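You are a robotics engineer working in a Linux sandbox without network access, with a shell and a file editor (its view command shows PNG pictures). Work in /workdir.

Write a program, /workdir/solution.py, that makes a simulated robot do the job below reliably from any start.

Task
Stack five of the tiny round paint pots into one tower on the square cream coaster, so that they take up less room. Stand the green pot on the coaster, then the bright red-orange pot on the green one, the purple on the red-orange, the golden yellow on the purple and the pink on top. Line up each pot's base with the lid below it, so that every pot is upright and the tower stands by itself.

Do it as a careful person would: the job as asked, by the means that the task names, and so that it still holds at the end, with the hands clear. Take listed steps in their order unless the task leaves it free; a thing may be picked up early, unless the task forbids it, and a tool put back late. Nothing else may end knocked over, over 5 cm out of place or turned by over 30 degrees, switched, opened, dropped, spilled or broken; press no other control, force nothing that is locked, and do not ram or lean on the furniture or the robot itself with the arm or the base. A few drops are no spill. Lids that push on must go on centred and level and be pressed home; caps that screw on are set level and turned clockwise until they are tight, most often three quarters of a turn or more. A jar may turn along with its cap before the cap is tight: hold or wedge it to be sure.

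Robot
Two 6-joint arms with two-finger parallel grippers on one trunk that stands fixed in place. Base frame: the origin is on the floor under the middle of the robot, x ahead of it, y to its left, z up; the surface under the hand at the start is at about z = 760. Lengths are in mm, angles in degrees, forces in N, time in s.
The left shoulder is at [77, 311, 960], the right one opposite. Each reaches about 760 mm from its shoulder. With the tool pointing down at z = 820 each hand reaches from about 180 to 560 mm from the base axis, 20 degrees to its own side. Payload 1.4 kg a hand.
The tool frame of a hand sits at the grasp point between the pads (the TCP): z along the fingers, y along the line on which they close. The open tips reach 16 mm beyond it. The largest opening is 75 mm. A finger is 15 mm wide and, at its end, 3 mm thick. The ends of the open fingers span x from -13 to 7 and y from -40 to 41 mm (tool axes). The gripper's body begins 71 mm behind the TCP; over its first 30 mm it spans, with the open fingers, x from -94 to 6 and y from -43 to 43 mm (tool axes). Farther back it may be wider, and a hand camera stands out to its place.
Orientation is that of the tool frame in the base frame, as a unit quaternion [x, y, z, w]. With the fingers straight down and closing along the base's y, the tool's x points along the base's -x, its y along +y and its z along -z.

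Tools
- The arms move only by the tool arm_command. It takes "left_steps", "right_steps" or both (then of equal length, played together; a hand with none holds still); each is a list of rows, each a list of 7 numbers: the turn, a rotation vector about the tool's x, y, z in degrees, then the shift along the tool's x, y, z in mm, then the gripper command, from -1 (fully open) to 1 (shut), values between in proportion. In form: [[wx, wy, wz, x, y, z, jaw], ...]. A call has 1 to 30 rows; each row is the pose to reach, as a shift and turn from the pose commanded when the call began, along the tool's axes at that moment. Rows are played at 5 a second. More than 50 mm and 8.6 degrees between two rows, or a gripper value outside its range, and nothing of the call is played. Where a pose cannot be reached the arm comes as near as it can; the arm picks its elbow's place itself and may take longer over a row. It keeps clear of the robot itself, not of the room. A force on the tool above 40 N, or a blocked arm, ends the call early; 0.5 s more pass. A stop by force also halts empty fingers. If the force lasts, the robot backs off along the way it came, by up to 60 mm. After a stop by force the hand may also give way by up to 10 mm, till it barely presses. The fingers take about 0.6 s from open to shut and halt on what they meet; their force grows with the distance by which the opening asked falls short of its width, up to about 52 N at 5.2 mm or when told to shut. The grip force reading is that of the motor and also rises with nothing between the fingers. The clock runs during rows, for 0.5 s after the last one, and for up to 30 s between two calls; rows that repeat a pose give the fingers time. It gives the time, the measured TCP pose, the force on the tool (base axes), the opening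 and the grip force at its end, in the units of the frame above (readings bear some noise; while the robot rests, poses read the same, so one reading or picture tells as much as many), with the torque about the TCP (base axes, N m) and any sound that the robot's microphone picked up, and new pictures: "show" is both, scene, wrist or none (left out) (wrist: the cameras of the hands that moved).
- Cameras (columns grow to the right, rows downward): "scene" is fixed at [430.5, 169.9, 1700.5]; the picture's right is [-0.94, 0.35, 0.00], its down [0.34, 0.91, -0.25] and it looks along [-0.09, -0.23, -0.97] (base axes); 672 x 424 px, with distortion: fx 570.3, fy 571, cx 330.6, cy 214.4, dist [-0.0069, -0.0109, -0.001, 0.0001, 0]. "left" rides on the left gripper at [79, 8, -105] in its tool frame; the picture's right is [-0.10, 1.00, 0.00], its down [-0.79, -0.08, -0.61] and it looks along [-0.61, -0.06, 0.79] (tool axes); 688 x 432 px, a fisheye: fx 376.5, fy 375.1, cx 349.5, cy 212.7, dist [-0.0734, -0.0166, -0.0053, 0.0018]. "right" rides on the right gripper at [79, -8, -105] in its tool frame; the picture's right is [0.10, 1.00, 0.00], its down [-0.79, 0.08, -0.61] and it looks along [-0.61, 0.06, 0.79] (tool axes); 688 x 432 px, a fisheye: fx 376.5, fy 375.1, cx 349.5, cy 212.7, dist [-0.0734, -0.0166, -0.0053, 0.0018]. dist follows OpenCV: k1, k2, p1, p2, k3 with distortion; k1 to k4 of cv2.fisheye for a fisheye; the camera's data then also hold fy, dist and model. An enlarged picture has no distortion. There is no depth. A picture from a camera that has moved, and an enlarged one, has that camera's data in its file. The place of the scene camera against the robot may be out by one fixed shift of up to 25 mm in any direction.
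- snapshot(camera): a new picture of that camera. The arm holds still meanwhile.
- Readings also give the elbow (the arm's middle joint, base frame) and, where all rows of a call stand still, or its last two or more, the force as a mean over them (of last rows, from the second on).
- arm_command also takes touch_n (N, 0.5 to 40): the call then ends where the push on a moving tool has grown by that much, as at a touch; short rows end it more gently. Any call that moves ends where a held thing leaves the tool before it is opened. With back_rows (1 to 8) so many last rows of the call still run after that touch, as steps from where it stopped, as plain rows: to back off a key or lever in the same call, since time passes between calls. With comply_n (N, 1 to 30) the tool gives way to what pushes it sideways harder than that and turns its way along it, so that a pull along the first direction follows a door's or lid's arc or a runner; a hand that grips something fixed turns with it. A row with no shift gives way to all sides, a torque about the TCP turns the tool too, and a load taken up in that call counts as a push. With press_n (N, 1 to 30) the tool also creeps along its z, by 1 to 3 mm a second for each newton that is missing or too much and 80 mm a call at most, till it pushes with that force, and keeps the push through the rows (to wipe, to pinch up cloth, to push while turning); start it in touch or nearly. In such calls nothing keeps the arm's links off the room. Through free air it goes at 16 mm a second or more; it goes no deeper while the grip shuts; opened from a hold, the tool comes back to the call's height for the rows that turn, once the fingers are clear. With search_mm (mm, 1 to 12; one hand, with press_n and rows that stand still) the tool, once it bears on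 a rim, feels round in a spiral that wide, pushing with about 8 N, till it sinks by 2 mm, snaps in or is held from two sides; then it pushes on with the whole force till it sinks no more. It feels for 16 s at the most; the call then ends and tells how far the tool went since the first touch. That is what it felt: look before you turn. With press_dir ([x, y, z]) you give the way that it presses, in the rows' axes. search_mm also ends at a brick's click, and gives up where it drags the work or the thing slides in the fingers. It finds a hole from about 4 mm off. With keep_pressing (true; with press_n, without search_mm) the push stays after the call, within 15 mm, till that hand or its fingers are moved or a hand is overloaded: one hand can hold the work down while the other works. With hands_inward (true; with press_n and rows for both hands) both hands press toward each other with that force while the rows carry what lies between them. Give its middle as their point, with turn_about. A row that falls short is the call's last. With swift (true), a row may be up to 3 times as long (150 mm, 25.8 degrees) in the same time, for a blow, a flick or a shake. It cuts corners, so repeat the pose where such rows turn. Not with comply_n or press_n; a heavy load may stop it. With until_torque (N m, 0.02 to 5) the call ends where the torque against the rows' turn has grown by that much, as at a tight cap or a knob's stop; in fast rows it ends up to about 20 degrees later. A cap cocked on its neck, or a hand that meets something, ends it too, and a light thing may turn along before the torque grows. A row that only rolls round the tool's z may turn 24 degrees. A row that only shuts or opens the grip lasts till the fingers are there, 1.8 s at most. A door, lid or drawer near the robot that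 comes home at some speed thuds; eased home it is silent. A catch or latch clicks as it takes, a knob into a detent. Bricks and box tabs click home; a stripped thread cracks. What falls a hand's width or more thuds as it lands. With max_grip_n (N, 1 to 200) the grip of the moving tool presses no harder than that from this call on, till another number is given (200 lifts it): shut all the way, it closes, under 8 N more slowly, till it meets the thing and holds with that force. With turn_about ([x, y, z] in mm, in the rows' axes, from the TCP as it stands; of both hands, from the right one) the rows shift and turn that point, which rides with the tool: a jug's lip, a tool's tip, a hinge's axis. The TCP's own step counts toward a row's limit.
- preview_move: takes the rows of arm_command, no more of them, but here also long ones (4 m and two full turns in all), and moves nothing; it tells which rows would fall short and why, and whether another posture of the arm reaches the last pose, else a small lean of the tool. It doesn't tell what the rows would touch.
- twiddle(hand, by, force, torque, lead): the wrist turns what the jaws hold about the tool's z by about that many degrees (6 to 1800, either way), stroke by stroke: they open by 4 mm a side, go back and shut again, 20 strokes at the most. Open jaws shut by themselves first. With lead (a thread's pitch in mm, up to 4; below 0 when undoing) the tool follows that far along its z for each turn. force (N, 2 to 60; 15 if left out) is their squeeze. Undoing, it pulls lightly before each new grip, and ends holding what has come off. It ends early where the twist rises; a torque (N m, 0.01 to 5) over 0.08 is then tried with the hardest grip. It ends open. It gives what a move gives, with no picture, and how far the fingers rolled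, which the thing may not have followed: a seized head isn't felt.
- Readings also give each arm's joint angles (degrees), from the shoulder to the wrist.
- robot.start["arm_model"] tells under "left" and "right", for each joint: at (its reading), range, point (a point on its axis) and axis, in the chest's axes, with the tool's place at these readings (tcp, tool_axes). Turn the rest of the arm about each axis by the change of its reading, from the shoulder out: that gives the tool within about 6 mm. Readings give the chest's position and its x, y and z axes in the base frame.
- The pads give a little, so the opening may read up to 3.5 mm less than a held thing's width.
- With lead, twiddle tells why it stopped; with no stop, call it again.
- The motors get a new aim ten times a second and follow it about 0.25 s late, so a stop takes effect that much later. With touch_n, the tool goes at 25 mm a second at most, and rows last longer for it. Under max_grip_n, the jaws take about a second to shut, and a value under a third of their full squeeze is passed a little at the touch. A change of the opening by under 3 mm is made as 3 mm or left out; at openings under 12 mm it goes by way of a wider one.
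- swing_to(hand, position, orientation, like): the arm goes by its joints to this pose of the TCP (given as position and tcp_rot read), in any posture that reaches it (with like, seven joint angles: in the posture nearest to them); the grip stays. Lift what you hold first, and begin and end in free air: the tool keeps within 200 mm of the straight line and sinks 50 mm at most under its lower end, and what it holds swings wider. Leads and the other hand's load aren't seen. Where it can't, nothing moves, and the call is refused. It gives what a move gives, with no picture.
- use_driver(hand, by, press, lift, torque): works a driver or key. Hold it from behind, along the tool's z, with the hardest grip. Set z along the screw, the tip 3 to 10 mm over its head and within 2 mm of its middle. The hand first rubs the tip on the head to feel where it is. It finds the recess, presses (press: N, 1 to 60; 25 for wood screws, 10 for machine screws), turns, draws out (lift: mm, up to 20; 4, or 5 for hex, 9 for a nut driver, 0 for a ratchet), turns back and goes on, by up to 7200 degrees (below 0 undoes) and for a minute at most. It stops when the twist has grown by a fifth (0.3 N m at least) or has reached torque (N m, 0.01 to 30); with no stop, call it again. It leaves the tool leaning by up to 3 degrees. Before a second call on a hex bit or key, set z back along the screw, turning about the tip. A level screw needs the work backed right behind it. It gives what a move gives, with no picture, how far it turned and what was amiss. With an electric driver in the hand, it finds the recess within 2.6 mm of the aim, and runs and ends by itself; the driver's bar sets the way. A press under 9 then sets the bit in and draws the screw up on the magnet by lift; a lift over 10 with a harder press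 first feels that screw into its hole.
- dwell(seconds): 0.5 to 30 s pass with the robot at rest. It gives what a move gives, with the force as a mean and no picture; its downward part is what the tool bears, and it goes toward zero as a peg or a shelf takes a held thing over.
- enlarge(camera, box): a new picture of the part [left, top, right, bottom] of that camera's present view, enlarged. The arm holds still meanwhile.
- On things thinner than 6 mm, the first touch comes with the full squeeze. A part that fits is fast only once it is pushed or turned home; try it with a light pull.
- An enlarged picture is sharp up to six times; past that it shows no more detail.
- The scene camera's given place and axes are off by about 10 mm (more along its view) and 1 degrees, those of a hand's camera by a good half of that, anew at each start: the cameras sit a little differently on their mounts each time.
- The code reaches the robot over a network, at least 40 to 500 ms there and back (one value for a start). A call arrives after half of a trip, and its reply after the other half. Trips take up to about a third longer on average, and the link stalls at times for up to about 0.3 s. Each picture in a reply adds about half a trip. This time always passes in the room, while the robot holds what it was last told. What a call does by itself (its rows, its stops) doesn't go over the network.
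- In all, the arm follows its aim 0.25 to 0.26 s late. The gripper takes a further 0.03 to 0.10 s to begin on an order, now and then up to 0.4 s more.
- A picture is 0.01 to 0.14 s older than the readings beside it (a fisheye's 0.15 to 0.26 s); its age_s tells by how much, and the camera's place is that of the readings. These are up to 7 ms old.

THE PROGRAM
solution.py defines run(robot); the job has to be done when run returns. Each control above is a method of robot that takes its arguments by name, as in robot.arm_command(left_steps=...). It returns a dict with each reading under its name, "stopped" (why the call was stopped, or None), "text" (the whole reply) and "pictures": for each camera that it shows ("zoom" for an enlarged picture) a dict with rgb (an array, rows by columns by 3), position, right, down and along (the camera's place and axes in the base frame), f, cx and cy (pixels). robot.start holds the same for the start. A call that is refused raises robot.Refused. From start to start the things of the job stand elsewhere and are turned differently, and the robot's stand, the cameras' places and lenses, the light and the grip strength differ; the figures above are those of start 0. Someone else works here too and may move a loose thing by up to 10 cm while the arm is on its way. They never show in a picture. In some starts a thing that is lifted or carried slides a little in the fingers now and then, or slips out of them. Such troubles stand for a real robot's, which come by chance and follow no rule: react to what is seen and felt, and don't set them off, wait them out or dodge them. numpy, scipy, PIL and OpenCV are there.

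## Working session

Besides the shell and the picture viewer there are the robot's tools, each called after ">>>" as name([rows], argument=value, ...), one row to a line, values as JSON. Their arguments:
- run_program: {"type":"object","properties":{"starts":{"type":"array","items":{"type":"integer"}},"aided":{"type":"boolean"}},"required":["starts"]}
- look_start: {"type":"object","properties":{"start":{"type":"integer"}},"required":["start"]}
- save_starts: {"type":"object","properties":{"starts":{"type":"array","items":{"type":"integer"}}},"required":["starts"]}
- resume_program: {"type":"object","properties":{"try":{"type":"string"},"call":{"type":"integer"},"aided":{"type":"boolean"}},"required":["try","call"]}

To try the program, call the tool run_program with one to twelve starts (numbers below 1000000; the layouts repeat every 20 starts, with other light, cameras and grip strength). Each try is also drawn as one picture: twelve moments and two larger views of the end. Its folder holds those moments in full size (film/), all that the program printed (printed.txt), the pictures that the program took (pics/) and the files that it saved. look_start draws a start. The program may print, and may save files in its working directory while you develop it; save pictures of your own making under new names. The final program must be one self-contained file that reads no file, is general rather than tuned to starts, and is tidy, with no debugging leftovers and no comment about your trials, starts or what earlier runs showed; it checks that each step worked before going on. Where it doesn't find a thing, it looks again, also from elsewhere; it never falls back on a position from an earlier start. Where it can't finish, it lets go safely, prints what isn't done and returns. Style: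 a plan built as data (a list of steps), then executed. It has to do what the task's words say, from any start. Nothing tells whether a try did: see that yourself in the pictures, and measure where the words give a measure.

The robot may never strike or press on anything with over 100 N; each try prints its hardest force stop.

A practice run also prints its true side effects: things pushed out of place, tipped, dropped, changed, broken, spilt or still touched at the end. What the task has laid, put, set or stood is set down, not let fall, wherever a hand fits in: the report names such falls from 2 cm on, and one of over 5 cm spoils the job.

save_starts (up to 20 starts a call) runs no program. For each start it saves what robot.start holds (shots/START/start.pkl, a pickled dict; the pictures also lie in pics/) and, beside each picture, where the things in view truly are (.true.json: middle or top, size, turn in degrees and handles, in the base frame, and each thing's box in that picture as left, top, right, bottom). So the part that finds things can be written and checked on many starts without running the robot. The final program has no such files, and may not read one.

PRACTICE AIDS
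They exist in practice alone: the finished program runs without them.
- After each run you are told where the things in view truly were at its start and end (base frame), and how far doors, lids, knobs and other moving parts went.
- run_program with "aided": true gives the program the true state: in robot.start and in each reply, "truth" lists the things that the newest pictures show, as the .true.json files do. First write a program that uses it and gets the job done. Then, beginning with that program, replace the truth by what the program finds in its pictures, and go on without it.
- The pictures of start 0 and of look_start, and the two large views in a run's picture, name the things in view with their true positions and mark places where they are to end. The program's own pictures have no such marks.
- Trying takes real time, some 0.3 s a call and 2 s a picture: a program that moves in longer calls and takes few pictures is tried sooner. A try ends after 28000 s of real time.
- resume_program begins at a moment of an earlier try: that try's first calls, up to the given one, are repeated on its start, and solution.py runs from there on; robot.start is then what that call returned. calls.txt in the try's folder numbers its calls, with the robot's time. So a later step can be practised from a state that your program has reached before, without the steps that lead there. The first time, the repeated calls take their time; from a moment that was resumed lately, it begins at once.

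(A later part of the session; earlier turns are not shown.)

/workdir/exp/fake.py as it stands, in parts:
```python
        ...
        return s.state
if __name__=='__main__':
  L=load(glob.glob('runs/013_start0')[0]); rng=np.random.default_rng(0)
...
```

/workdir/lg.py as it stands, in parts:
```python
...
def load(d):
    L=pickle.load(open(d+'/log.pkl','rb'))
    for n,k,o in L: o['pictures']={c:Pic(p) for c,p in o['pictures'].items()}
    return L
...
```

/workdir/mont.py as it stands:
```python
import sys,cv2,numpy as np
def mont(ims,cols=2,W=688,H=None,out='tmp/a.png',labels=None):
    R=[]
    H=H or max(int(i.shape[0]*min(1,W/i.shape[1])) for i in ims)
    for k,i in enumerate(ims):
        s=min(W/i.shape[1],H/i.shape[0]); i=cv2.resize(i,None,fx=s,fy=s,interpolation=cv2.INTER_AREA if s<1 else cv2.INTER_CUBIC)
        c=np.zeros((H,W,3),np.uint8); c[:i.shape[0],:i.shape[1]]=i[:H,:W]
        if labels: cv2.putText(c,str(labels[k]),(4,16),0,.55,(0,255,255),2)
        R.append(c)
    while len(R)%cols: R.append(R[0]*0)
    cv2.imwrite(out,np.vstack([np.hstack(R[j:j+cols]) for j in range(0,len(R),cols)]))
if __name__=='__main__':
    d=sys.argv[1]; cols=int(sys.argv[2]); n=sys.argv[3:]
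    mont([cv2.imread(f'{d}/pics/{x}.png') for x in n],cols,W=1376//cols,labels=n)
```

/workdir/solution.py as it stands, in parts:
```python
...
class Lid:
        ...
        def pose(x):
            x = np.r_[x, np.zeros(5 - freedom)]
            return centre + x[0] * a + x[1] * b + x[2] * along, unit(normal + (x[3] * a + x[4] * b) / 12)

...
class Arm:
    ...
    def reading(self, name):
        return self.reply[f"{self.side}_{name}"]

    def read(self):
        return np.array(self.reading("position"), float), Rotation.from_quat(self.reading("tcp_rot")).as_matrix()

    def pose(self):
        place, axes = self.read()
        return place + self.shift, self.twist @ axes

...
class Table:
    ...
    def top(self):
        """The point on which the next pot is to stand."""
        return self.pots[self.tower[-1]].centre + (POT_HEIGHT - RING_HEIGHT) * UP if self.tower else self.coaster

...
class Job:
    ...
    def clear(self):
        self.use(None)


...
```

```bash
cd /workdir && cat src/d_arm.py src/e_room.py
```

```text
# ---------------------------------------------------------------- arms

class Kinematics:
    """One arm's joints, for many poses at a time."""

    ELBOW = 2
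    LEAST_BEND = np.radians(18)

    def __init__(self, start, side):
        model = start["arm_model"][side]
        chest, chest_axes = np.array(start["chest position"]), np.array(start["chest axes"])
        real = np.linalg.norm(model["axis"], axis=1) > 0.5
        self.home = np.radians(model["at"])[real]
        self.limits = np.radians(model["range"])[real].T
        self.limits[0, self.ELBOW] = self.LEAST_BEND
        self.points = np.array(model["point"])[real] @ chest_axes + chest
        self.axes = unit(np.array(model["axis"])[real] @ chest_axes)
        self.tcp = np.array(model["tcp"]) @ chest_axes + chest
        self.tool = Rotation.from_matrix((np.array(model["tool_axes"]) @ chest_axes).T).as_matrix()

    def _chain(self, joints):
        rotation, shift = np.tile(np.eye(3), (len(joints), 1, 1)), np.zeros((len(joints), 3))
        points, axes = [], []
        for pivot, axis, angle in zip(self.points, self.axes, (joints - self.home).T):
            points.append(rotation @ pivot + shift)
            axes.append(rotation @ axis)
            rotation = rotation @ turn(np.outer(angle, axis))
            shift = points[-1] - rotation @ pivot
        return rotation @ self.tcp + shift, rotation @ self.tool, np.stack(points, 1), np.stack(axes, 1)

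    def forward(self, joints):
        return self._chain(np.atleast_2d(joints))[:2]

    def inverse(self, places, axes):
        """Joint angles for poses, and the room to the nearest joint limit (below 0: out of reach)."""
        places, axes = np.reshape(places, (-1, 3)), np.reshape(axes, (-1, 3, 3))
        joints = np.tile(np.radians([0.0, 45, 80, 35, 90, 0]), (len(places), 1))
        outward = places - self.points[0]
        joints[:, 0] = np.arctan2(outward[:, 1], outward[:, 0]) * np.sign(self.axes[0, 2])
        for _ in range(25):
            tcp, tool, pivots, hinges = self._chain(joints)
            miss = np.c_[places - tcp, 200 * turn_vector(axes @ tool.transpose(0, 2, 1))]
            if np.abs(miss).max() < 0.01:
                break
            slopes = np.concatenate([np.cross(hinges, tcp[:, None] - pivots), 200 * hinges], 2)
            step = np.linalg.solve(slopes @ slopes.transpose(0, 2, 1) + 25 * np.eye(6), slopes @ miss[..., None])[..., 0]
            step *= np.minimum(1, 0.5 / (np.abs(step).max(1, keepdims=True) + 1e-12))
            joints = np.clip(joints + step, *self.limits)
        room = np.degrees(np.minimum(joints - self.limits[0], self.limits[1] - joints).min(1))
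        stretch = 340 * (np.cos(self.LEAST_BEND / 2) - np.cos(joints[:, self.ELBOW] / 2))  # a straight arm gains little
        return joints, np.where(np.abs(miss).max(1) < 0.5, np.minimum(room, stretch), -1.0)


class Arm:
    """One arm with its gripper and camera. Poses are true ones, in the map's frame."""

    FRICTION = np.radians([0.22, 0.8, 0.5, 0.3, 0.12, 0.25])  # how far each joint trails its aim

    def __init__(self, robot, side):
        self.robot, self.side = robot, side
        self.sign = 1 if side == "left" else -1
        self.model = Kinematics(robot.start, side)
        self.base = self.model.points[0]
        self.reply = robot.start
        self.aim = self.read()
        self.opening = FULL_OPENING
        self.shift, self.twist = np.zeros(3), np.eye(3)  # from the pose read to the true one
        self.sag = np.zeros(6)
        camera = View(robot.start["pictures"][side])
        self.mount_place = (camera.place - self.aim[0]) @ self.aim[1]
        self.mount_axes = self.aim[1].T @ camera.axes

    def reading(self, name):
        return self.reply[f"{self.side}_{name}"]

    def read(self):
        return np.array(self.reading("position"), float), Rotation.from_quat(self.reading("tcp_rot")).as_matrix()

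    def pose(self):
        place, axes = self.read()
        return place + self.shift, self.twist @ axes

    def solve(self, places, axes):
        return self.model.inverse(places - self.shift, self.twist.T @ np.asarray(axes))

    def _play(self, path, pace, **options):
        """Send joint angles as rows of at most pace mm; raises Trouble if the arm is stopped."""
        joints = [self.model.inverse(*self.aim)[0][0]]
        for goal in path:
            places, axes = self.model.forward(np.linspace(joints[-1], goal, 9))
            length = np.linalg.norm(np.diff(places, axis=0), axis=1).max() * 8
            angle = np.linalg.norm(turn_vector(axes[1:] @ axes[:-1].transpose(0, 2, 1)), axis=1).max() * 8
            rows = int(max(length / pace, np.degrees(angle) / min(7, pace / 3))) + 1
            joints.extend(np.linspace(joints[-1], goal, rows + 1)[1:])
        places, axes = self.model.forward(np.array(joints[1:]))
        for first in range(0, len(places), 30):
            part = slice(first, first + 30)
            turns = np.degrees(turn_vector(self.aim[1].T @ axes[part]))
            self._send(np.c_[turns, (places[part] - self.aim[0]) @ self.aim[1]],
                       (places[part][-1], axes[part][-1]), **options)

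    def _send(self, rows, aim, **options):
        jaw = np.full(len(rows), 1 - 2 * self.opening / FULL_OPENING)
        self.reply = self.robot.arm_command(**{f"{self.side}_steps": np.c_[rows, jaw].tolist()}, **options)
        self.aim = aim
        if self.reply["stopped"] or "out of reach" in self.reply["text"]:
            self.aim = self.read()
            raise Trouble(f"the {self.side} arm stopped short ({self.reply['stopped'] or 'out of reach'})")

    def _joints(self, places, axes, margin=6.0, most=40, spot=np.zeros(3)):
        """Joint angles that put a spot of the hand on places; it leans outward where the arm is short."""
        places, axes = np.reshape(places, (-1, 1, 3)), np.reshape(axes, (-1, 1, 3, 3))
        leans = np.linspace(0, most, 17)
        sideways = unit(np.cross(places - self.base, UP)) * np.radians(leans)[:, None]
        axes = turn(sideways.reshape(-1, 3)).reshape(len(places), -1, 3, 3) @ axes
        joints, room = self.solve(places - axes @ spot, axes)
        room = room.reshape(len(places), -1)
        if room.max(1).min() < 0:
            raise Trouble(f"the {self.side} arm cannot reach that far")
        best = np.argmax(np.where(room < 0, -99, np.minimum(room, margin) - 0.3 * leans), 1)
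        return joints.reshape(len(places), -1, 6)[np.arange(len(places)), best]

    def travel(self, poses, pace=30):
        """Go through poses on straight lines and come to rest."""
        legs = []
        for first, last in zip([self.pose(), *poses], poses):
            angle = np.degrees(np.linalg.norm(turn_vector(last[1] @ first[1].T)))
            legs.append(between(first, last, int(max(np.linalg.norm(last[0] - first[0]) / pace, angle / 6)) + 1))
        joints = self._joints(*map(np.concatenate, zip(*legs)))
        self._play(np.r_[joints, joints[-1:]] + self.sag, pace)

    def route(self, first, last, pace):
        """The poses between two others along which all joints turn evenly."""
        ends = self._joints([first[0], last[0]], [first[1], last[1]])
        count = max(apart(first[0], last[0]) / pace, np.degrees(np.abs(ends[1] - ends[0]).max()) / 12)
        places, axes = self.model.forward(np.linspace(*ends, int(count) + 2))
        return places + self.shift, self.twist @ axes

    def fly(self, place, axes):
        """Go up, across over everything on the table, and down."""
        ends = [(point(p, max(p[2], CRUISE_Z)), a) for p, a in (self.pose(), (place, axes))]
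        places, turned = self.route(*ends, pace=60)
        places[:, 2] = np.maximum(places[:, 2], CRUISE_Z)
        self.travel([*zip(places, turned), (place, axes)])

    def rise(self, height=HOVER):
        place, axes = self.pose()
        self.travel([(place + height * UP, axes)], pace=10)

    def stance(self, place, heading):
        """The most upright pose that reaches a place."""
        axes = tool_axes(heading, np.arange(0, 63, 3.0))
        _, room = self.solve(np.tile(place, (len(axes), 1)), axes)
        return np.array(place, float), axes[np.argmax(room > 6)]

    def viewpoint(self, target, swing):
        """A pose at cruising height that has a target in the middle of the view, clear of the fingers."""
        heading = heading_of(target - self.base) + swing
        back, tilt = (v.ravel() for v in np.meshgrid(np.arange(-30, 260, 15.0), np.arange(0, 46, 5.0)))
        axes = tool_axes(heading, tilt)
        places = point(target, CRUISE_Z) + back[:, None] * tool_axes(heading, 0)[:, 0]
        sight = np.einsum("ni,nij->nj", target - places - axes @ self.mount_place, axes @ self.mount_axes)
        cost = 1000 * np.abs(unit(sight)[:, 1] + 0.22) + np.linalg.norm(sight, axis=1)
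        best = np.argmin(cost + 100 * shortfall(self.solve(places, axes)[1], 6))
        return places[best], axes[best]

    def park(self):
        self.fly(*self.stance((230, 520 * self.sign, 1010), 40 * self.sign))

    def creep(self, spot, place, axes, free=True):
        """A short, exact move: each joint is aimed beyond its goal by what friction holds back."""
        goal = self._joints(place, axes, margin=1.0, most=8, spot=spot)[0]
        now = self.model.inverse(*self.read())[0][0]
        lead = self.sag + np.clip((goal - now) / 0.15, -self.FRICTION, self.FRICTION)
        self._play([now + lead, goal + lead, goal + lead, goal + lead, goal + self.sag], 6)
        if free:
            short = goal - self.model.inverse(*self.read())[0][0]
            self.sag += 0.4 * np.clip(short, -self.FRICTION, self.FRICTION)

    def set_jaws(self, opening, rows=4, **options):
        self.opening = opening
        self._send(np.zeros((rows, 6)), self.aim, **options)

    def picture(self):
        """A new view from the hand, posed where the hand is thought to be."""
        view = View(self.robot.snapshot(camera=self.side)["pictures"][self.side])
        place, axes = self.pose()
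        view.place, view.axes = place + axes @ self.mount_place, axes @ self.mount_axes
        view.reading = self.read()
        return view

    def close_up(self, view, box):
        zoom = View(self.robot.enlarge(camera=self.side, box=box)["pictures"]["zoom"])
        zoom.place, zoom.axes = view.place, view.axes
        return zoom

    def seen_at(self, view):
        """Take the hand's true pose from its located view."""
        axes = view.axes @ self.mount_axes.T
        place, told = view.reading
        self.shift, self.twist = view.place - axes @ self.mount_place - place, axes @ told.T

    def calibrate(self, apex_rays):
        """Find the camera's place on the hand from the rays to both open fingertips."""
        rays = apex_rays @ self.mount_axes.T
        tips = FINGER_APEX + [0, self.reading("grip_width") / 2, 0]
        tips = np.array([tips * [1, -1, 1], tips])
        across = np.eye(3) - rays[:, :, None] * rays[:, None, :]
        place = np.linalg.solve(across.sum(0), np.einsum("nij,nj->i", across, tips))
        believable = np.linalg.norm(place - self.mount_place) < 22
        if believable:
            self.mount_place = place
        return believable



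# ---------------------------------------------------------------- room for the hand

def hand_points(opening):
    """Points on the outside of a hand, in the tool frame."""
    outline = np.array([[7, -65, 22], [7, -6, 9], [6, 16, 3], [-4, 16, 3], [-24, -6, 9],
                        [-46, -31, 15], [-68, -44, 18], [-95, -51, 20], [-95, -65, 20]])
    steps = np.arange(0, len(outline) - 0.9, 0.5)
    x, z, thickness = (np.interp(steps, np.arange(len(outline)), column) for column in outline.T)
    fingers = [np.c_[x, side * (opening / 2 + outer * thickness), z] for side in (-1, 1) for outer in (0, 1)]

    def block(xs, ys, zs):
        return np.stack(np.meshgrid(xs, ys, zs), -1).reshape(-1, 3)

    plate = block(np.linspace(-96, 6, 6), np.linspace(-50, 50, 5), [-65])
    motor = block([-17], [-20, 20], np.linspace(-90, -190, 5))
    stalk = block([10, 35, 60], [0], [-114])
    camera = block([68, 98], [-22, 0, 22], [-103, -135])
    return np.concatenate([*fingers, plate, motor, stalk, camera])


def clearances(places, axes, points, posts):
    """For each pose, the gap between points of the hand and each upright post (x, y, top, radius)."""
    world = (places[:, None] + points @ axes.transpose(0, 2, 1))[:, :, None]
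    beside = np.linalg.norm(world[..., :2] - posts[:, :2], axis=-1) - posts[:, 3]
    return np.hypot(np.maximum(beside, 0), np.maximum(world[..., 2] - posts[:, 2], 0)).min(1)


def shortfall(value, wanted):
    return np.maximum(0, wanted - value)**2


def table_layout(views):
    """Points of open table, where two views show the same speckle, and points that things cover."""
    step = 1.5
    corner = WORK_AREA[0] - 70
    points = level_grid(corner, ((WORK_AREA[1] + 70 - corner) / step).astype(int)[::-1], step, TABLE_Z)
    tops = [top_view(view, points, step, 5) for view in views]
    count = sum(np.float32(shown) for _, _, shown in tops)
    signs = [np.tanh(2 * blur(speckle, 1)) * shown for speckle, _, shown in tops]
    power = blur(sum(sign**2 for sign in signs), 4) + 0.05 * count + 1e-6
    agreement = blur(sum(a * b for a, b in combinations(signs, 2)) * 2 / np.maximum(count - 1, 1), 4) / power
    seen, bare = count >= 2, agreement > 0.42
    disc = cv2.getStructuringElement(cv2.MORPH_ELLIPSE, (25, 25))
    covered = cv2.morphologyEx(np.uint8(seen & ~bare), cv2.MORPH_OPEN, disc) > 0
    clear = cv2.erode(np.uint8(seen & ~covered), disc, iterations=2, borderValue=0) > 0
    clutter = points[::10, ::10][covered[::10, ::10]]
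    way = clutter[:, None, :2] * np.linspace(0.3, 1, 30)[:, None]
    on_table = sample(np.uint8(clear), (way - corner) / step).any(1)  # the floor has no table before it
    return points[::10, ::10][clear[::10, ::10]], clutter[on_table]
```

```bash
cd /workdir && cat src/f_job.py; cat devwrap.py build.py d.sh
```

```text
class Table:
    """What is known to be where, and which poses of a hand that leaves room for."""

    def __init__(self):
        self.map = None
        self.open = self.clutter = np.zeros((0, 3))
        self.coaster = None
        self.pots = {}  # the lids of those whose place is known
        self.tower = []

    def top(self):
        """The point on which the next pot is to stand."""
        return self.pots[self.tower[-1]].centre + (POT_HEIGHT - RING_HEIGHT) * UP if self.tower else self.coaster

    def posts(self, without):
        return np.reshape([[*lid.centre + UP, 20] for name, lid in self.pots.items() if name not in without], (-1, 4))

    def rate(self, arm, places, axes, without):
        """How awkward each pose is: near a joint limit, near another thing or leaning far."""
        room = np.minimum(arm.solve(places, axes)[1], arm.solve(places + HOVER * UP, axes)[1])
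        points = hand_points(RELEASE_OPENING)
        body = points[points[:, 2] < -40]
        near = self.clutter[np.linalg.norm(self.clutter[:, :2] - places[:, :2].mean(0), axis=1) < 150]
        tall = np.c_[near + CLUTTER_HEIGHT * UP, np.full(len(near), 15)]
        gaps = np.c_[clearances(places, axes, points, self.posts(without)),
                     clearances(places, axes, body, np.array([[0, 0, TABLE_Z, np.inf]]))]
        tilt = np.degrees(np.arccos(-axes[:, 2, 2].clip(-1, 1)))
        cost = (0.06 * shortfall(room, 12) + 0.04 * shortfall(gaps, 28).sum(1)
                + 0.005 * shortfall(clearances(places, axes, points, np.array([[*self.coaster, 45]]))[:, 0], 20)
                + 0.06 * shortfall(clearances(places, axes, body[::2], tall).min(1, initial=99), 25)
                + 0.002 * tilt**2 + 0.05 * shortfall(-tilt, -34))
        return np.where((room > 1.5) & (gaps.min(1) > 2), cost, np.inf)

    def free_spots(self, near, without):
        """Places of open table with room round them, the nearest first."""
        things = np.r_[self.posts(without), [[*self.coaster, 60]]]
        room = (np.linalg.norm(self.open[:, None, :2] - things[:, :2], axis=-1) - things[:, 3]).min(1)
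        spots = self.open[room > 45]
        return spots[np.argsort(np.linalg.norm(spots[:, :2] - near[:2], axis=1))]


# ---------------------------------------------------------------- the job

class Job:
    """The steps that a plan is made of, and the looks and moves that they share."""

    LOOKOUTS = {"left": [((330, 60, 945), -20), ((350, 0, 935), -35), ((410, 50, 930), -45)],
                "right": [((330, -100, 945), 20), ((350, -30, 935), 0), ((420, -100, 930), 35), ((490, -90, 930), -10)]}

    def __init__(self, robot):
        self.robot = robot
        self.arms = [Arm(robot, side) for side in ("left", "right")]
        self.arm = None  # the one at work; the other is parked
        self.table = Table()
        self.scaled = False
        self.last_seen = {}
        self.axes = None  # how the hand is turned for the next pick or setting down
        self.held = None  # the lid of the held pot, in the tool frame
        self.held_name = None
        self.tries = Counter()

    def vary(self, what, choices):
        """The first choice at the first try, the next at the next."""
        self.tries[what] += 1
        return choices[(self.tries[what] - 1) % len(choices)]

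    # -- looking

    def use(self, arm):
        if self.arm not in (None, arm):
            self.arm.park()
        self.arm = arm

    def look(self):
        view = self.arm.picture()
        found = self.table.map.locate(view)
        dbg('look', found and len(found[0]))
        if found:
            self.arm.seen_at(view)
        return view

    def look_at(self, target, swing=0):
        """A view of a place from cruising height, with the arm at work if it is near enough."""
        if self.arm is None or apart(target, self.arm.base) > 680:
            self.use(min(self.arms, key=lambda arm: apart(target, arm.base)))
        self.arm.fly(*self.arm.viewpoint(target, swing))
        return self.look()

    def scene_views(self):
        self.use(None)
        whole = View(self.robot.snapshot(camera="scene")["pictures"]["scene"])
        wanted = whole.project(level_grid(WORK_AREA[0], (35, 31), 20, TABLE_Z)).reshape(-1, 2)
        boxes = [[left, top, left + 256, top + 160] for left in (208, 0, 416) for top in (132, 0, 264)]
        tiles = [View(self.robot.enlarge(camera="scene", box=box)["pictures"]["zoom"]) for box in boxes
                 if np.all((wanted > box[:2]) & (wanted < box[2:]), 1).sum() > 25]
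        return whole, tiles

    def measure(self, view, name, expected, span=22, heights=()):
        """A standing pot's lid, from a close-up round the place where it is expected."""
        if not view.holds(view.project(expected)):
            return None
        zoom = self.arm.close_up(view, view.box_round(expected, span + 16))
        lids = [lid for z in {expected[2], *heights} for lid in standing_lids(zoom, point(expected, z), span)]
        lid = best_lid(lid for lid in lids if lid_colour(zoom, lid.centre, UP) in (name, None))
        dbg('measure', name, lid and (lid.centre, lid.centre - expected, round(float(lid.quality), 2), lid_colour(zoom, lid.centre, UP)))
        return lid

    def holding(self):
        return self.held is not None and 18 < self.arm.reading("grip_width") < 31

    def watch_held(self):
        """Look at the held pot, which may have slid; returns its lid in the map's frame and the views."""
        if not self.holding():
            raise Trouble(f"the {self.held_name} pot is not between the fingers")
        view = self.look()
        place, axes = self.arm.pose()
        lid = Lid(place + axes @ self.held.centre, axes @ self.held.normal)
        zoom = self.arm.close_up(view, view.box_round(lid.centre - 7 * lid.normal, 33))
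        lid = track_ring(zoom, lid, axes[:, 1])
        dbg('held', lid and ((lid.centre - place) @ axes, lid.normal @ axes, round(lean(lid.normal), 1), round(float(lid.quality), 2)), self.arm.reading("grip_width"))
        if lid:
            self.held = Lid((lid.centre - place) @ axes, lid.normal @ axes)
        return lid, view, zoom

    # -- choosing poses

    def choose_grip(self, name, target):
        """The arm and the turn of its hand that take a pot best, given where it is to be set down."""
        table, lid = self.table, self.table.pots[name]
        tilt, heading = np.meshgrid(np.arange(0, 51, 4.0), np.arange(-130, 131, 10.0), indexing="ij")
        axes = tool_axes(heading.ravel(), tilt.ravel())
        off_hinge = np.degrees(np.arccos(np.abs(axes[:, :, 1] @ lid.hinge).clip(0, 1)))
        below = [other for other in table.tower if apart(table.pots[other].centre, lid.centre) < 15]
        options = []
        for arm in self.arms:
            picking = table.rate(arm, lid.centre - axes @ GRIP_POINT, axes, [name, *below])
            placing = table.rate(arm, target + RING_HEIGHT * UP - axes @ GRIP_POINT, axes, [name, *table.tower])
            cost = (picking + 0.01 * shortfall(off_hinge, 75)).reshape(tilt.shape)
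            cost = (cost + np.minimum(placing.reshape(tilt.shape).min(1, keepdims=True), 200)).ravel()
            options.append((cost.min() + (arm is not self.arm), arm, cost.argmin()))
        cost, arm, best = min(options, key=lambda option: option[0])
        dbg('grip', name, [(round(c, 1), a.side, tilt.ravel()[i], heading.ravel()[i], round(off_hinge[i])) for c, a, i in options])
        if cost == np.inf:
            raise Trouble(f"no hand can take the {name} pot")
        return arm, axes[best]

    def levelled(self, axes):
        """The nearest way to hold the hand in which the held pot is upright."""
        return turn_onto(axes @ self.held.normal, UP) @ axes

    def over(self, target, axes, gap):
        """Where the hand is when the held pot's base is a gap above a target."""
        return target + gap * UP - axes @ self.held.base

    def choose_setting(self, target, without):
        """The cost and the turn of the hand that stand the held pot on a target best."""
        swing = np.arange(-180, 180, 10.0)
        axes = turn(np.outer(np.radians(swing), UP)) @ self.levelled(self.arm.pose()[1])
        cost = self.table.rate(self.arm, self.over(target, axes, 0), axes, without) + 0.01 * np.abs(swing)
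        dbg('setting', round(cost.min(), 1), swing[cost.argmin()])
        return cost.min(), axes[cost.argmin()]

    # -- moving a pot

    def ferry(self, place, axes):
        """Take the held pot across, no higher than the things on the way need."""
        places, turned = self.arm.route(self.arm.pose(), (place, axes), pace=15)
        points = np.r_[hand_points(30), [self.held.base]]
        posts = self.table.posts([]) + [0, 0, 0, 12]
        places[:, 2] = TABLE_Z + 32 - (turned @ self.held.base)[:, 2]
        for _ in range(30):
            places[:, 2] += 5 * (clearances(places, turned, points, posts).min(1, initial=99) < 18)
        heights = np.r_[self.arm.pose()[0][2], places[:, 2], place[2]]
        places[:, 2] = np.max([heights[:-2], heights[1:-1], heights[2:]], 0)
        self.arm.travel([*zip(places, turned), (place, axes)], pace=16)

    def lower_onto(self, target, tolerance, still_there=lambda view, zoom: True):
        """Bring the held pot's base down onto a point, lining it up on the way. False if that has gone."""
        gap, unseen = 14.0, 0
        for attempt in range(30):
            self.axes = self.levelled(self.axes)
            self.arm.creep(self.held.base, target + gap * UP, self.axes, free=gap > 0)
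            lid, view, zoom = self.watch_held()
            unseen += lid is None
            if unseen > 2:
                raise Trouble(f"the {self.held_name} pot cannot be made out in the fingers")
            if lid is None:
                continue
            miss = lid.base - target
            dbg('lower', gap, miss, self.arm.reading('wrist_force'))
            off = np.hypot(*miss[:2]) - tolerance - 0.06 * attempt
            if lean(lid.normal) > 9:
                gap = 14.0
            elif gap > 10:
                gap = 5.0 if off < 1.5 else gap
            elif gap > 0:
                if off < 0.3 and not still_there(view, zoom):
                    return False
                gap = -1.0 if off < 0.3 else gap
            elif off < 0 and (miss[2] < 0.8 or gap < -5):
                return True
            else:
                gap = gap - 1.5 if off < 0 else 5.0 if miss[2] < 2 else gap
        raise Trouble(f"the {self.held_name} pot could not be lined up")

    def release(self):
        place, axes = self.arm.pose()
        self.last_seen[self.held_name] = place + axes @ self.held.centre
        self.arm.set_jaws(RELEASE_OPENING)
        self.held = None
        self.arm.rise()

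    # -- steps

    def survey(self):
        """Map the table, learn how the cameras sit, and find the pots and the coaster."""
        table, aside = self.table, self.vary("survey", (0, 25, -25))
        for arm in self.arms:
            arm.park()
        self.arm = None
        whole, tiles = self.scene_views()
        table.map = TableMap(tiles)
        sightings, close_ups = [], []
        for arm in self.arms:
            self.use(arm)
            own = []
            for place, heading in self.LOOKOUTS[arm.side]:
                arm.fly(*arm.stance(np.add(place, (0, aside, 0)), heading + aside))
                view = arm.picture()
                matches = table.map.locate(view)
                own.append(arm.close_up(view, [200, 30, 500, 330]))
                if matches:
                    arm.seen_at(view)
                    sightings.append((view, *matches))
                    close_ups.append((arm, view, own[-1]))
            rays = finger_apexes(own)
            if rays is None or not arm.calibrate(rays):
                raise Trouble(f"the {arm.side} camera does not make out its fingertips")
            dbg('mount', arm.side, arm.mount_place, len(sightings))
        if len(sightings) < 3:
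            raise Trouble("the hand cameras do not recognise the table")
        self.scene_turn = scene_camera_turn(whole.place, sightings)
        for view in (whole, *tiles):
            view.axes = self.scene_turn @ view.axes
        table.map = TableMap(tiles)
        close_ups = [(arm, view, zoom) for arm, view, zoom in close_ups if table.map.locate(view)]
        for arm, view, zoom in close_ups:
            table.map.extend(view)
            arm.seen_at(view)
            zoom.place, zoom.axes = view.place, view.axes
        views = [whole, *(view for _, view, _ in close_ups)]
        coasters = [find_coaster(view, WORK_AREA.mean(0), 300) for view in views]
        dbg('coasters', [c and (round(c[0], 2), c[1]) for c in coasters])
        if not any(coasters):
            raise Trouble("the coaster is not to be seen")
        table.coaster = max(filter(None, coasters), key=lambda found: found[0])[1]
        table.open, clutter = table_layout(views)
        table.clutter = clutter[np.linalg.norm(clutter - table.coaster, axis=1) > 70]
        for name, lid in likely_lids([*tiles, *(zoom for _, _, zoom in close_ups)], 0.55):
            table.pots.setdefault(name, lid)
        dbg('pots', {n: (l.centre[:2], round(l.quality, 2)) for n, l in table.pots.items()}, table.coaster)

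    def glances(self, near):
        """Views that may show a missing pot: round where it was, then of the whole table."""
        yield self.look_at(near)
        yield self.look_at(near, self.vary("glance", (40, -40)))
        for _, lid in likely_lids(self.turned_scene(), 0.45):
            if all(apart(lid.centre, other.centre) > 20 for other in self.table.pots.values()):
                yield self.look_at(lid.centre)
        for arm in self.arms:
            self.use(arm)
            for place, heading in self.LOOKOUTS[arm.side]:
                arm.fly(*arm.stance(place, heading))
                yield self.look()

    def turned_scene(self):
        tiles = self.scene_views()[1]
        for view in tiles:
            view.axes = self.scene_turn @ view.axes
        return tiles

    def find(self, name):
        """Look for a pot whose place is not known."""
        if name in self.table.pots:
            return
        for view in self.glances(self.last_seen.get(name, self.table.coaster)):
            for guess in [lid for colour, lid in likely_lids([view], 0.42) if colour == name][:2]:
                lid = self.measure(view, name, guess.centre, heights=[TABLE_Z + COASTER_HEIGHT + RING_HEIGHT])
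                if lid:
                    self.table.pots[name] = lid
                    return
        raise Trouble(f"the {name} pot is not to be seen")

    def follow(self, name, view, span):
        """Measure a pot anew, or forget its place."""
        expected = self.table.pots.pop(name)
        self.last_seen[name] = expected.centre
        lid = self.measure(view, name, expected.centre, span)
        if lid is None:
            raise Trouble(f"the {name} pot is not where it was")
        self.table.pots[name] = lid
        return lid

    def approach(self, name):
        """Hover over a pot with the fingers to both sides of its hinge."""
        for _ in range(3):
            expected = self.table.pots[name]
            arm, self.axes = self.choose_grip(name, self.table.top())
            self.use(arm)
            arm.fly(expected.centre - self.axes @ GRIP_POINT + HOVER * UP, self.axes)
            arm.set_jaws(PICK_OPENING, rows=2)
            view = self.look()
            lid = self.follow(name, view, 22)
            factor = (view.place[2] - lid.base[2]) / (view.place[2] - TABLE_Z)
            if not self.scaled and abs(factor - 1) < 0.03:
                dbg('scale', factor)
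                self.scaled = True
                self.table.map.rescale(factor, view.place)
                lid.centre[2] = TABLE_Z + RING_HEIGHT
                lid = self.follow(name, self.look(), 14)
            if apart(lid.centre, expected.centre) < 10 and abs(lid.hinge @ expected.hinge) > 0.95:
                return

    def grip(self, name):
        """Go down round a pot's lid and close on it."""
        arm, lid = self.arm, self.table.pots[name]
        for height in (24, 18):
            arm.creep(GRIP_POINT, lid.centre + height * UP, self.axes)
        lid = self.follow(name, self.look(), 10)
        for attempt in range(10):
            arm.creep(GRIP_POINT, lid.centre, self.axes)
            self.look()
            place, axes = arm.pose()
            inside = (lid.centre - place) @ axes
            dbg('descend', GRIP_POINT - inside)
            if np.all(np.abs(inside - GRIP_POINT) < np.array([2.0, 1.3, 2.0]) * (1 + 0.1 * attempt)):
                break
        else:
            raise Trouble(f"the fingers do not get round the {name} pot")
        del self.table.pots[name]
        self.held, self.held_name = Lid(inside * [1, 0, 1], UP @ axes), name
        arm.set_jaws(0, rows=8, max_grip_n=GRIP_FORCE)
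        if self.watch_held()[0] is None or np.linalg.norm(self.held.centre - GRIP_POINT) > 7:
            self.release()
            raise Trouble(f"the {name} pot is not well between the fingers")

    def carry(self, name):
        """Bring the held pot to just above the tower, and measure its top from there."""
        table = self.table
        for height, aside in ((32, 0), (32, 0), (50, 12), (42, -12)):
            target = table.top()
            cost, self.axes = self.choose_setting(target, table.tower)
            if cost == np.inf:
                raise Trouble(f"the {name} pot cannot be stacked from this grip")
            ahead = unit(-self.axes[:, 0] * [1, 1, 0]) * 18 * self.axes[2, 2]**8
            self.ferry(self.over(target, self.axes, height) + ahead + aside * self.axes[:, 1], self.axes)
            view = self.watch_held()[1]
            found = find_coaster(view, table.coaster, 120)
            dbg('coaster', found, table.coaster)
            if table.tower:
                lid = self.measure(view, table.tower[-1], target, span=14)
                if lid and abs(lid.centre[2] - target[2]) < 4:
                    table.pots[table.tower[-1]] = lid
                    if apart(lid.centre, target) < 10:
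                        return
            elif found:
                table.coaster = found[1]
                if apart(found[1], target) < 10:
                    return
        raise Trouble("the tower or the coaster is not where it was")

    def stack(self, name):
        """Set the held pot on the tower and let go."""
        table = self.table

        def still_there(view, zoom):
            if table.tower:
                lid = fit_ring(zoom, table.pots[table.tower[-1]], 2)
                dbg('below', lid and (round(float(lid.quality), 2), lid.centre - table.top()))
                return lid is not None and lid.quality > 0.22
            found = find_coaster(view, table.coaster, 120)
            dbg('below', found)
            return found is not None and apart(found[1], table.coaster) < 8

        if not self.lower_onto(table.top(), 1.0 if table.tower else 2.0, still_there):
            self.carry(name)
            self.lower_onto(table.top(), 1.0)
        self.release()

    def check(self, name):
        """See that the pot stands square on the one below."""
        target = self.table.top()
        lid = self.measure(self.look(), name, target + RING_HEIGHT * UP, span=14)
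        dbg('CHECK', name, lid and lid.base - target)
        if lid is None or not self.stands_on(lid, target, bool(self.table.tower)):
            raise Trouble(f"the {name} pot is not seen to stand true")
        self.table.pots[name] = lid
        self.table.tower.append(name)

    @staticmethod
    def stands_on(lid, target, on_pot):
        return apart(lid.centre, target) < (3.0 if on_pot else 10) and abs(lid.base[2] - target[2]) < 3

    def let_go(self):
        """Set a held pot down on open table, and lift the open hand."""
        if self.arm is None:
            return
        if self.holding():
            spots = self.table.free_spots(self.arm.pose()[0], [])[:160:8]
            settings = [(*self.choose_setting(spot, []), spot) for spot in spots]
            _, self.axes, spot = min(settings, key=lambda setting: setting[0] + 0.03 * apart(setting[2], spots[0]))
            self.ferry(self.over(spot, self.axes, 25), self.axes)
            self.lower_onto(spot, 6.0)
            self.release()
            return
        if self.held is not None:
            self.last_seen[self.held_name] = point(self.arm.pose()[0], TABLE_Z)
            self.held = None
        self.arm.rise(25)
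        self.arm.set_jaws(FULL_OPENING)

    def inspect(self):
        """Find out how much of the tower stands."""
        table = self.table
        for swing in (0, 35, -35):
            view = self.look_at(table.coaster + 10 * len(table.tower) * UP, swing)
            found = find_coaster(view, table.coaster, 120)
            dbg('coaster', found, table.coaster)
            if found is None:
                continue
            moved = found[1] - table.coaster
            table.coaster = found[1]
            if apart(moved, (0, 0)) > 6:
                for name in table.tower:
                    table.pots[name].centre += moved
            if apart(moved, (0, 0)) > 30:
                continue
            for level in range(min(len(table.tower), len(ORDER) - 1), -1, -1):
                tower, name = table.tower[:level], ORDER[level]
                below = table.pots[tower[-1]].centre if tower else table.coaster
                lid = self.measure(view, name, below + POT_HEIGHT * UP)
                if lid is None or abs(lid.base[2] - below[2]) > 5:
                    continue
                true = self.stands_on(lid, below, bool(tower))
                for gone in table.tower[level:]:
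                    self.last_seen[gone] = table.pots.pop(gone).centre
                table.pots[name], table.tower = lid, tower + [name] * true
                return
            if not table.tower:
                return
        for gone in table.tower:
            self.last_seen[gone] = table.pots.pop(gone).centre
        table.tower = []

    def clear(self):
        self.use(None)


PER_POT = ("find", "approach", "grip", "carry", "stack", "check")
AFTER_TROUBLE = {"survey": ["survey"], "find": [], "approach": [], "grip": ["let_go"]}
MOST_SETBACKS = 20


def make_plan(tower, first=()):
    """Steps, each with its arguments, for the pots that are not on the tower yet."""
    return ([(action,) for action in first]
            + [(action, name) for name in ORDER[len(tower):] for action in PER_POT] + [("clear",)])


def run(robot):
    job = Job(robot)
    plan, setbacks = make_plan([], ["survey"]), 0
    while plan:
        action, *arguments = plan.pop(0)
        dbg('STEP', action, arguments)
        try:
            getattr(job, action)(*arguments)
        except (Trouble, robot.Refused) as trouble:
            dbg('TROUBLE', trouble)
            setbacks += 1
            if setbacks > 6:
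                print("Not done:", action, arguments, trouble)
                return
            plan = make_plan(job.table.tower, AFTER_TROUBLE.get(action, ["let_go", "inspect"]))
        if action == "inspect":
            plan = make_plan(job.table.tower)


# ---- dev recorder
import pickle as _pk, time as _time, traceback as _tb, builtins as _bi
_real_run = run
_DBG = []
def dbg(*a):
    with open('dbg.txt', 'a') as f:
        with np.printoptions(precision=2, suppress=True, linewidth=220):
            _bi.print(f'[{len(_DBG) - 1}]', *a, file=f)
class _Rec:
    def __init__(s, r):
        s._r = r; s.Refused = r.Refused; s.start = r.start; s._keep('start', {}, r.start)
    def _keep(s, n, k, o):
        o = dict(o)
        o['pictures'] = {c: {**p, 'rgb': cv2.imencode('.png', np.asarray(p['rgb']), [cv2.IMWRITE_PNG_COMPRESSION, 1])[1]} for c, p in o.get('pictures', {}).items()}
        _DBG.append((n, k, o))
    def __getattr__(s, n):
        f = getattr(s._r, n)
        def g(**k):
            o = f(**k); s._keep(n, k, o); return o
        return g
def run(robot):
    try:
        _real_run(_Rec(robot))
    except Exception:
        dbg(_tb.format_exc()); raise
    finally:
        _pk.dump(_DBG, open('log.pkl', 'wb'))
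import sys,glob
parts=sys.argv[1]; extra=sys.argv[2:]
s=''.join(open(f).read() for f in sorted(glob.glob(f'src/[{parts}]_*.py')))
for e in extra: s+='\n\n'+open(e).read()
open('solution.py','w').write(s)
compile(s,'solution.py','exec')
print(len(s.splitlines()),'lines')
#!/bin/bash
# d.sh RUNGLOB [extra exclude regex]
grep -v -E "look|notice${2:+|$2}" runs/$1/dbg.txt | sed 's/array//g; s/np.float64//g; s/  */ /g' | cut -c1-200
```

```bash
cd /workdir && cat lg.py v.py; ls runs/ runs/014* | head -80; ./d.sh 014_start3 | tail -50
```

```text
import pickle,glob,cv2,numpy as np,time
from mont import mont
np.set_printoptions(precision=2,suppress=True,linewidth=200)
def src(parts='a-z'):
    return ''.join(open(f).read() for f in sorted(glob.glob(f'src/[{parts}]_*.py')))
class Pic(dict):
    def __getitem__(s,k):
        v=dict.__getitem__(s,k)
        return cv2.imdecode(v,1) if k=='rgb' else v
def load(d):
    L=pickle.load(open(d+'/log.pkl','rb'))
    for n,k,o in L: o['pictures']={c:Pic(p) for c,p in o['pictures'].items()}
    return L
def bgr(L,i):
    return list(L[i][2]['pictures'].values())[-1]['rgb'][...,::-1].copy()
import sys
from lg import *
d=sys.argv[1]; d=d if '/' in d else glob.glob(f'runs/{d}')[0]
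L=load(d); cols=int(sys.argv[2]); W=int(sys.argv[3]); idx=[int(x) for x in sys.argv[4:]]
mont([bgr(L,i) for i in idx],cols,W=W,labels=idx)
runs/:
002_start0
003_start10
003_start16
003_start2
003_start3
004_start1
004_start4
005_start0
006_start5
006_start6
007_start5
008_start5
009_start5
010_start0
010_start5
011_start7
012_start0
013_start0
013_start10
013_start4
013_start6
014_start1
014_start10
014_start3
014_start4
014_start6
014_start7

runs/014_start1:
calls.txt
dbg.txt
film
film.png
log.pkl
pics
printed.txt
solution.py

runs/014_start10:
calls.txt
dbg.txt
film
film.png
log.pkl
pics
printed.txt
solution.py

runs/014_start3:
calls.txt
dbg.txt
film
film.png
log.pkl
pics
printed.txt
solution.py

runs/014_start4:
calls.txt
dbg.txt
film
film.png
log.pkl
pics
printed.txt
solution.py

runs/014_start6:
calls.txt
dbg.txt
film
film.png
log.pkl
pics
printed.txt
solution.py

runs/014_start7:
[165] STEP find ['purple']
[168] measure purple (([530.01, 125.2 , 780.32]), ([0.31, 0.48, 0.62]), 0.66, 'purple')
[168] STEP approach ['purple']
[168] grip purple [((1.6), 'left', (20.0), (-40.0), 88), ((25.4), 'right', (40.0), (10.0), 38)]
[172] measure purple None
[172] TROUBLE the purple pot is not where it was
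[172] STEP find ['purple']
[175] measure purple (([530. , 125.46, 780.28]), ([ 0.86, -0.1 , 0.58]), 0.76, 'purple')
[175] STEP approach ['purple']
[175] grip purple [((1.6), 'left', (20.0), (-40.0), 88), ((25.4), 'right', (40.0), (10.0), 38)]
[179] measure purple (([529.97, 125.33, 780.11]), ([-0.03, -0.13, -0.17]), 0.86, 'purple')
[179] STEP grip ['purple']
[183] measure purple None
[183] TROUBLE the purple pot is not where it was
[183] STEP let_go []
[185] STEP find ['purple']
[188] measure purple (([529.8 , 125.61, 780.63]), ([0.38, 0.31, 0.93]), 0.76, 'purple')
[188] STEP approach ['purple']
[188] grip purple [((1.6), 'left', (20.0), (-40.0), 88), ((25.3), 'right', (40.0), (10.0), 38)]
[192] measure purple (([529.97, 125.31, 780.05]), ([ 0.17, -0.3 , -0.58]), 0.87, 'purple')
[192] STEP grip ['purple']
[196] measure purple None
[196] TROUBLE the purple pot is not where it was
[196] STEP let_go []
[198] STEP find ['purple']
[201] measure purple (([529.72, 125.64, 780.79]), ([0.75, 0.18, 1.09]), 0.78, 'purple')
[201] STEP approach ['purple']
[201] grip purple [((1.6), 'left', (20.0), (-40.0), 88), ((25.2), 'right', (40.0), (10.0), 38)]
[205] measure purple (([529.89, 125.35, 780.09]), ([ 0.17, -0.29, -0.69]), 0.86, 'purple')
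[205] STEP grip ['purple']
[209] measure purple None
[209] TROUBLE the purple pot is not where it was
[209] STEP let_go []
[211] STEP find ['purple']
[214] measure purple (([530.06, 125.46, 780.2 ]), ([0.7 , 0.03, 0.5 ]), 0.78, 'purple')
[214] STEP approach ['purple']
[214] grip purple [((1.6), 'left', (20.0), (-40.0), 88), ((25.4), 'right', (40.0), (10.0), 38)]
[218] measure purple (([529.98, 125.29, 780.07]), ([-0.09, -0.17, -0.13]), 0.86, 'purple')
[218] STEP grip ['purple']
[222] measure purple None
[222] TROUBLE the purple pot is not where it was
[222] STEP let_go []
[224] STEP find ['purple']
[227] measure purple (([530.05, 125.48, 780.21]), ([0.87, 0.11, 0.51]), 0.78, 'purple')
[227] STEP approach ['purple']
[227] grip purple [((1.6), 'left', (20.0), (-40.0), 88), ((25.4), 'right', (40.0), (10.0), 38)]
[231] measure purple (([529.95, 125.24, 779.87]), ([-0.1 , -0.24, -0.34]), 0.86, 'purple')
[231] STEP grip ['purple']
[235] measure purple None
[235] TROUBLE the purple pot is not where it was
```

```bash
cd /workdir && python3 v.py 014_start3 4 380 172 179 183 196 && cp tmp/a.png tmp/b.png && python3 v.py 014_start7 2 380 242 && cp tmp/a.png tmp/c.png && python3 v.py 014_start10 2 380 209 && python3 - <<'E'
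import cv2,numpy as np
a=[cv2.imread(f'tmp/{x}.png') for x in 'bca']
print([x.shape for x in a])
r=np.hstack([a[1],a[2]])
W=max(a[0].shape[1],r.shape[1])
pad=lambda x: np.pad(x,((0,0),(0,W-x.shape[1]),(0,0)))
cv2.imwrite('tmp/a.png',np.vstack([pad(a[0]),pad(r)]))
E
```

```text
[(380, 1520, 3), (380, 760, 3), (380, 760, 3)]
```

View /workdir/tmp/a.png

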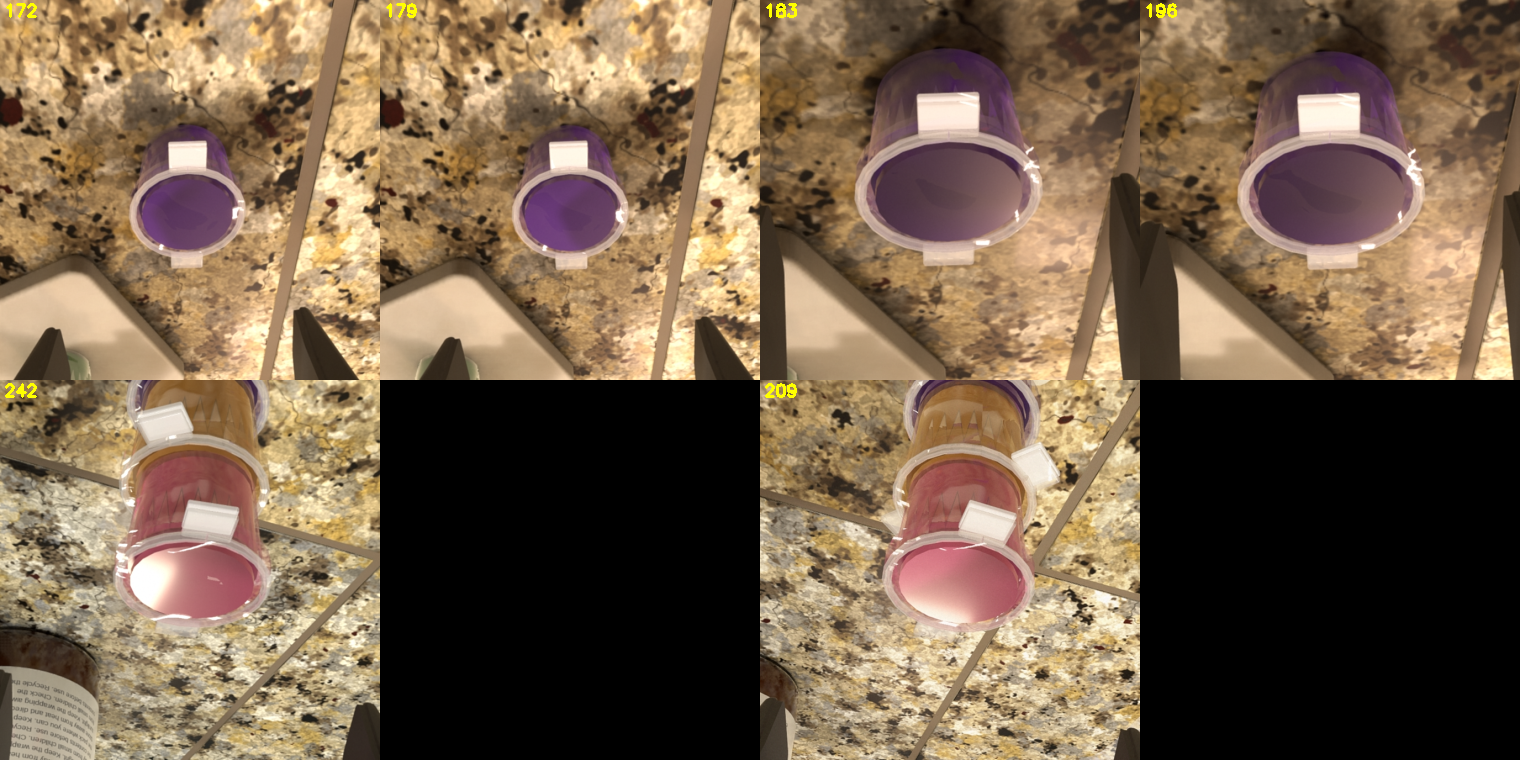

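```bash
cd /workdir && cat > exp/replay.py <<'E'
"""replay.py RUN: feed the logged replies to the run's own program and dump what its vision was given."""
import sys,os,pickle,glob,time
sys.path.insert(0,'/workdir'); os.chdir('/workdir')
from lg import *
class End(BaseException): pass
class Robot:
    class Refused(Exception): pass
    def __init__(s,L): s.L=L; s.i=0; s.start=s.get(0)
    def get(s,i):
        o=dict(s.L[i][2]); o['pictures']={c:{k:p[k] for k in p} for c,p in o['pictures'].items()}; return o
    def __getattr__(s,n):
        def g(**k):
            s.i+=1
            if s.i>=len(s.L) or s.L[s.i][0]!=n: raise End()
            return s.get(s.i)
        return g
def pack(v):
    d=dict(v.__dict__); d['rgb']=cv2.imencode('.png',v.rgb)[1]; return d
def replay(run):
    d=f'runs/{run}'; L=load(d)
    code=open(d+'/solution.py').read().split('# ---- dev recorder')[0]
    G={'dbg':lambda *a:None,'__name__':'sol'}
    import types; m=types.ModuleType('sol'); sys.modules['sol']=m; G=m.__dict__; G['dbg']=lambda *a:None
    exec(code,G)
    R=Robot(L); out=[]; J=G['Job']; last={}
    cu=G['Arm'].close_up
    def close_up(s,view,box):
        z=cu(s,view,box); last['zoom']=z; last['view']=view; return z
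    G['Arm'].close_up=close_up
    def L_(l): return l and dict(centre=l.centre.copy(),normal=l.normal.copy(),hinge=l.hinge,quality=l.quality)
    me=J.measure
    def measure(s,view,name,expected,span=22,heights=()):
        last.clear(); r=me(s,view,name,expected,span,heights)
        if 'zoom' in last: out.append(dict(kind='measure',run=run,i=R.i,name=name,expected=expected.copy(),span=span,zoom=pack(last['zoom']),result=L_(r),step=last_step[0],pose=s.arm.pose(),side=s.arm.side,tower=list(s.table.tower)))
        return r
    J.measure=measure
    wh=J.watch_held
    def watch_held(s):
        before=L_(s.held); r=wh(s)
        out.append(dict(kind='held',run=run,i=R.i,name=s.held_name,before=before,zoom=pack(r[2]),result=L_(r[0]),step=last_step[0],pose=s.arm.pose(),side=s.arm.side,top=s.table.top().copy(),width=s.arm.reading('grip_width'),tower=list(s.table.tower)))
        return r
    J.watch_held=watch_held
    last_step=[None]
    def dbg(*a):
        if a[0]=='STEP': last_step[0]=a[1]
    G['dbg']=dbg
    try: G['run'](R)
    except End: print('ended at',R.i,len(L))
    except Exception as e: print('exc',e)
    pickle.dump(out,open(f'tmp/vis_{run}.pkl','wb')); print(run,len(out),R.i,len(L))
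if __name__=='__main__':
    for r in sys.argv[1:]: replay(r)
E
time (python3 exp/replay.py 014_start1 014_start3 014_start4 & python3 exp/replay.py 014_start6 014_start7 014_start10; wait)
```

```text
ended at 70 299
014_start6 9 70 299
ended at 137 248
014_start7 29 137 248
ended at 122 215
014_start10 23 122 215
ended at 130 272
014_start1 28 130 272
Not done: grip ['purple'] the purple pot is not where it was
014_start3 54 235 236
ended at 106 300
014_start4 18 106 300
real	2m49.051s
user	4m57.359s
sys	0m12.045s
```

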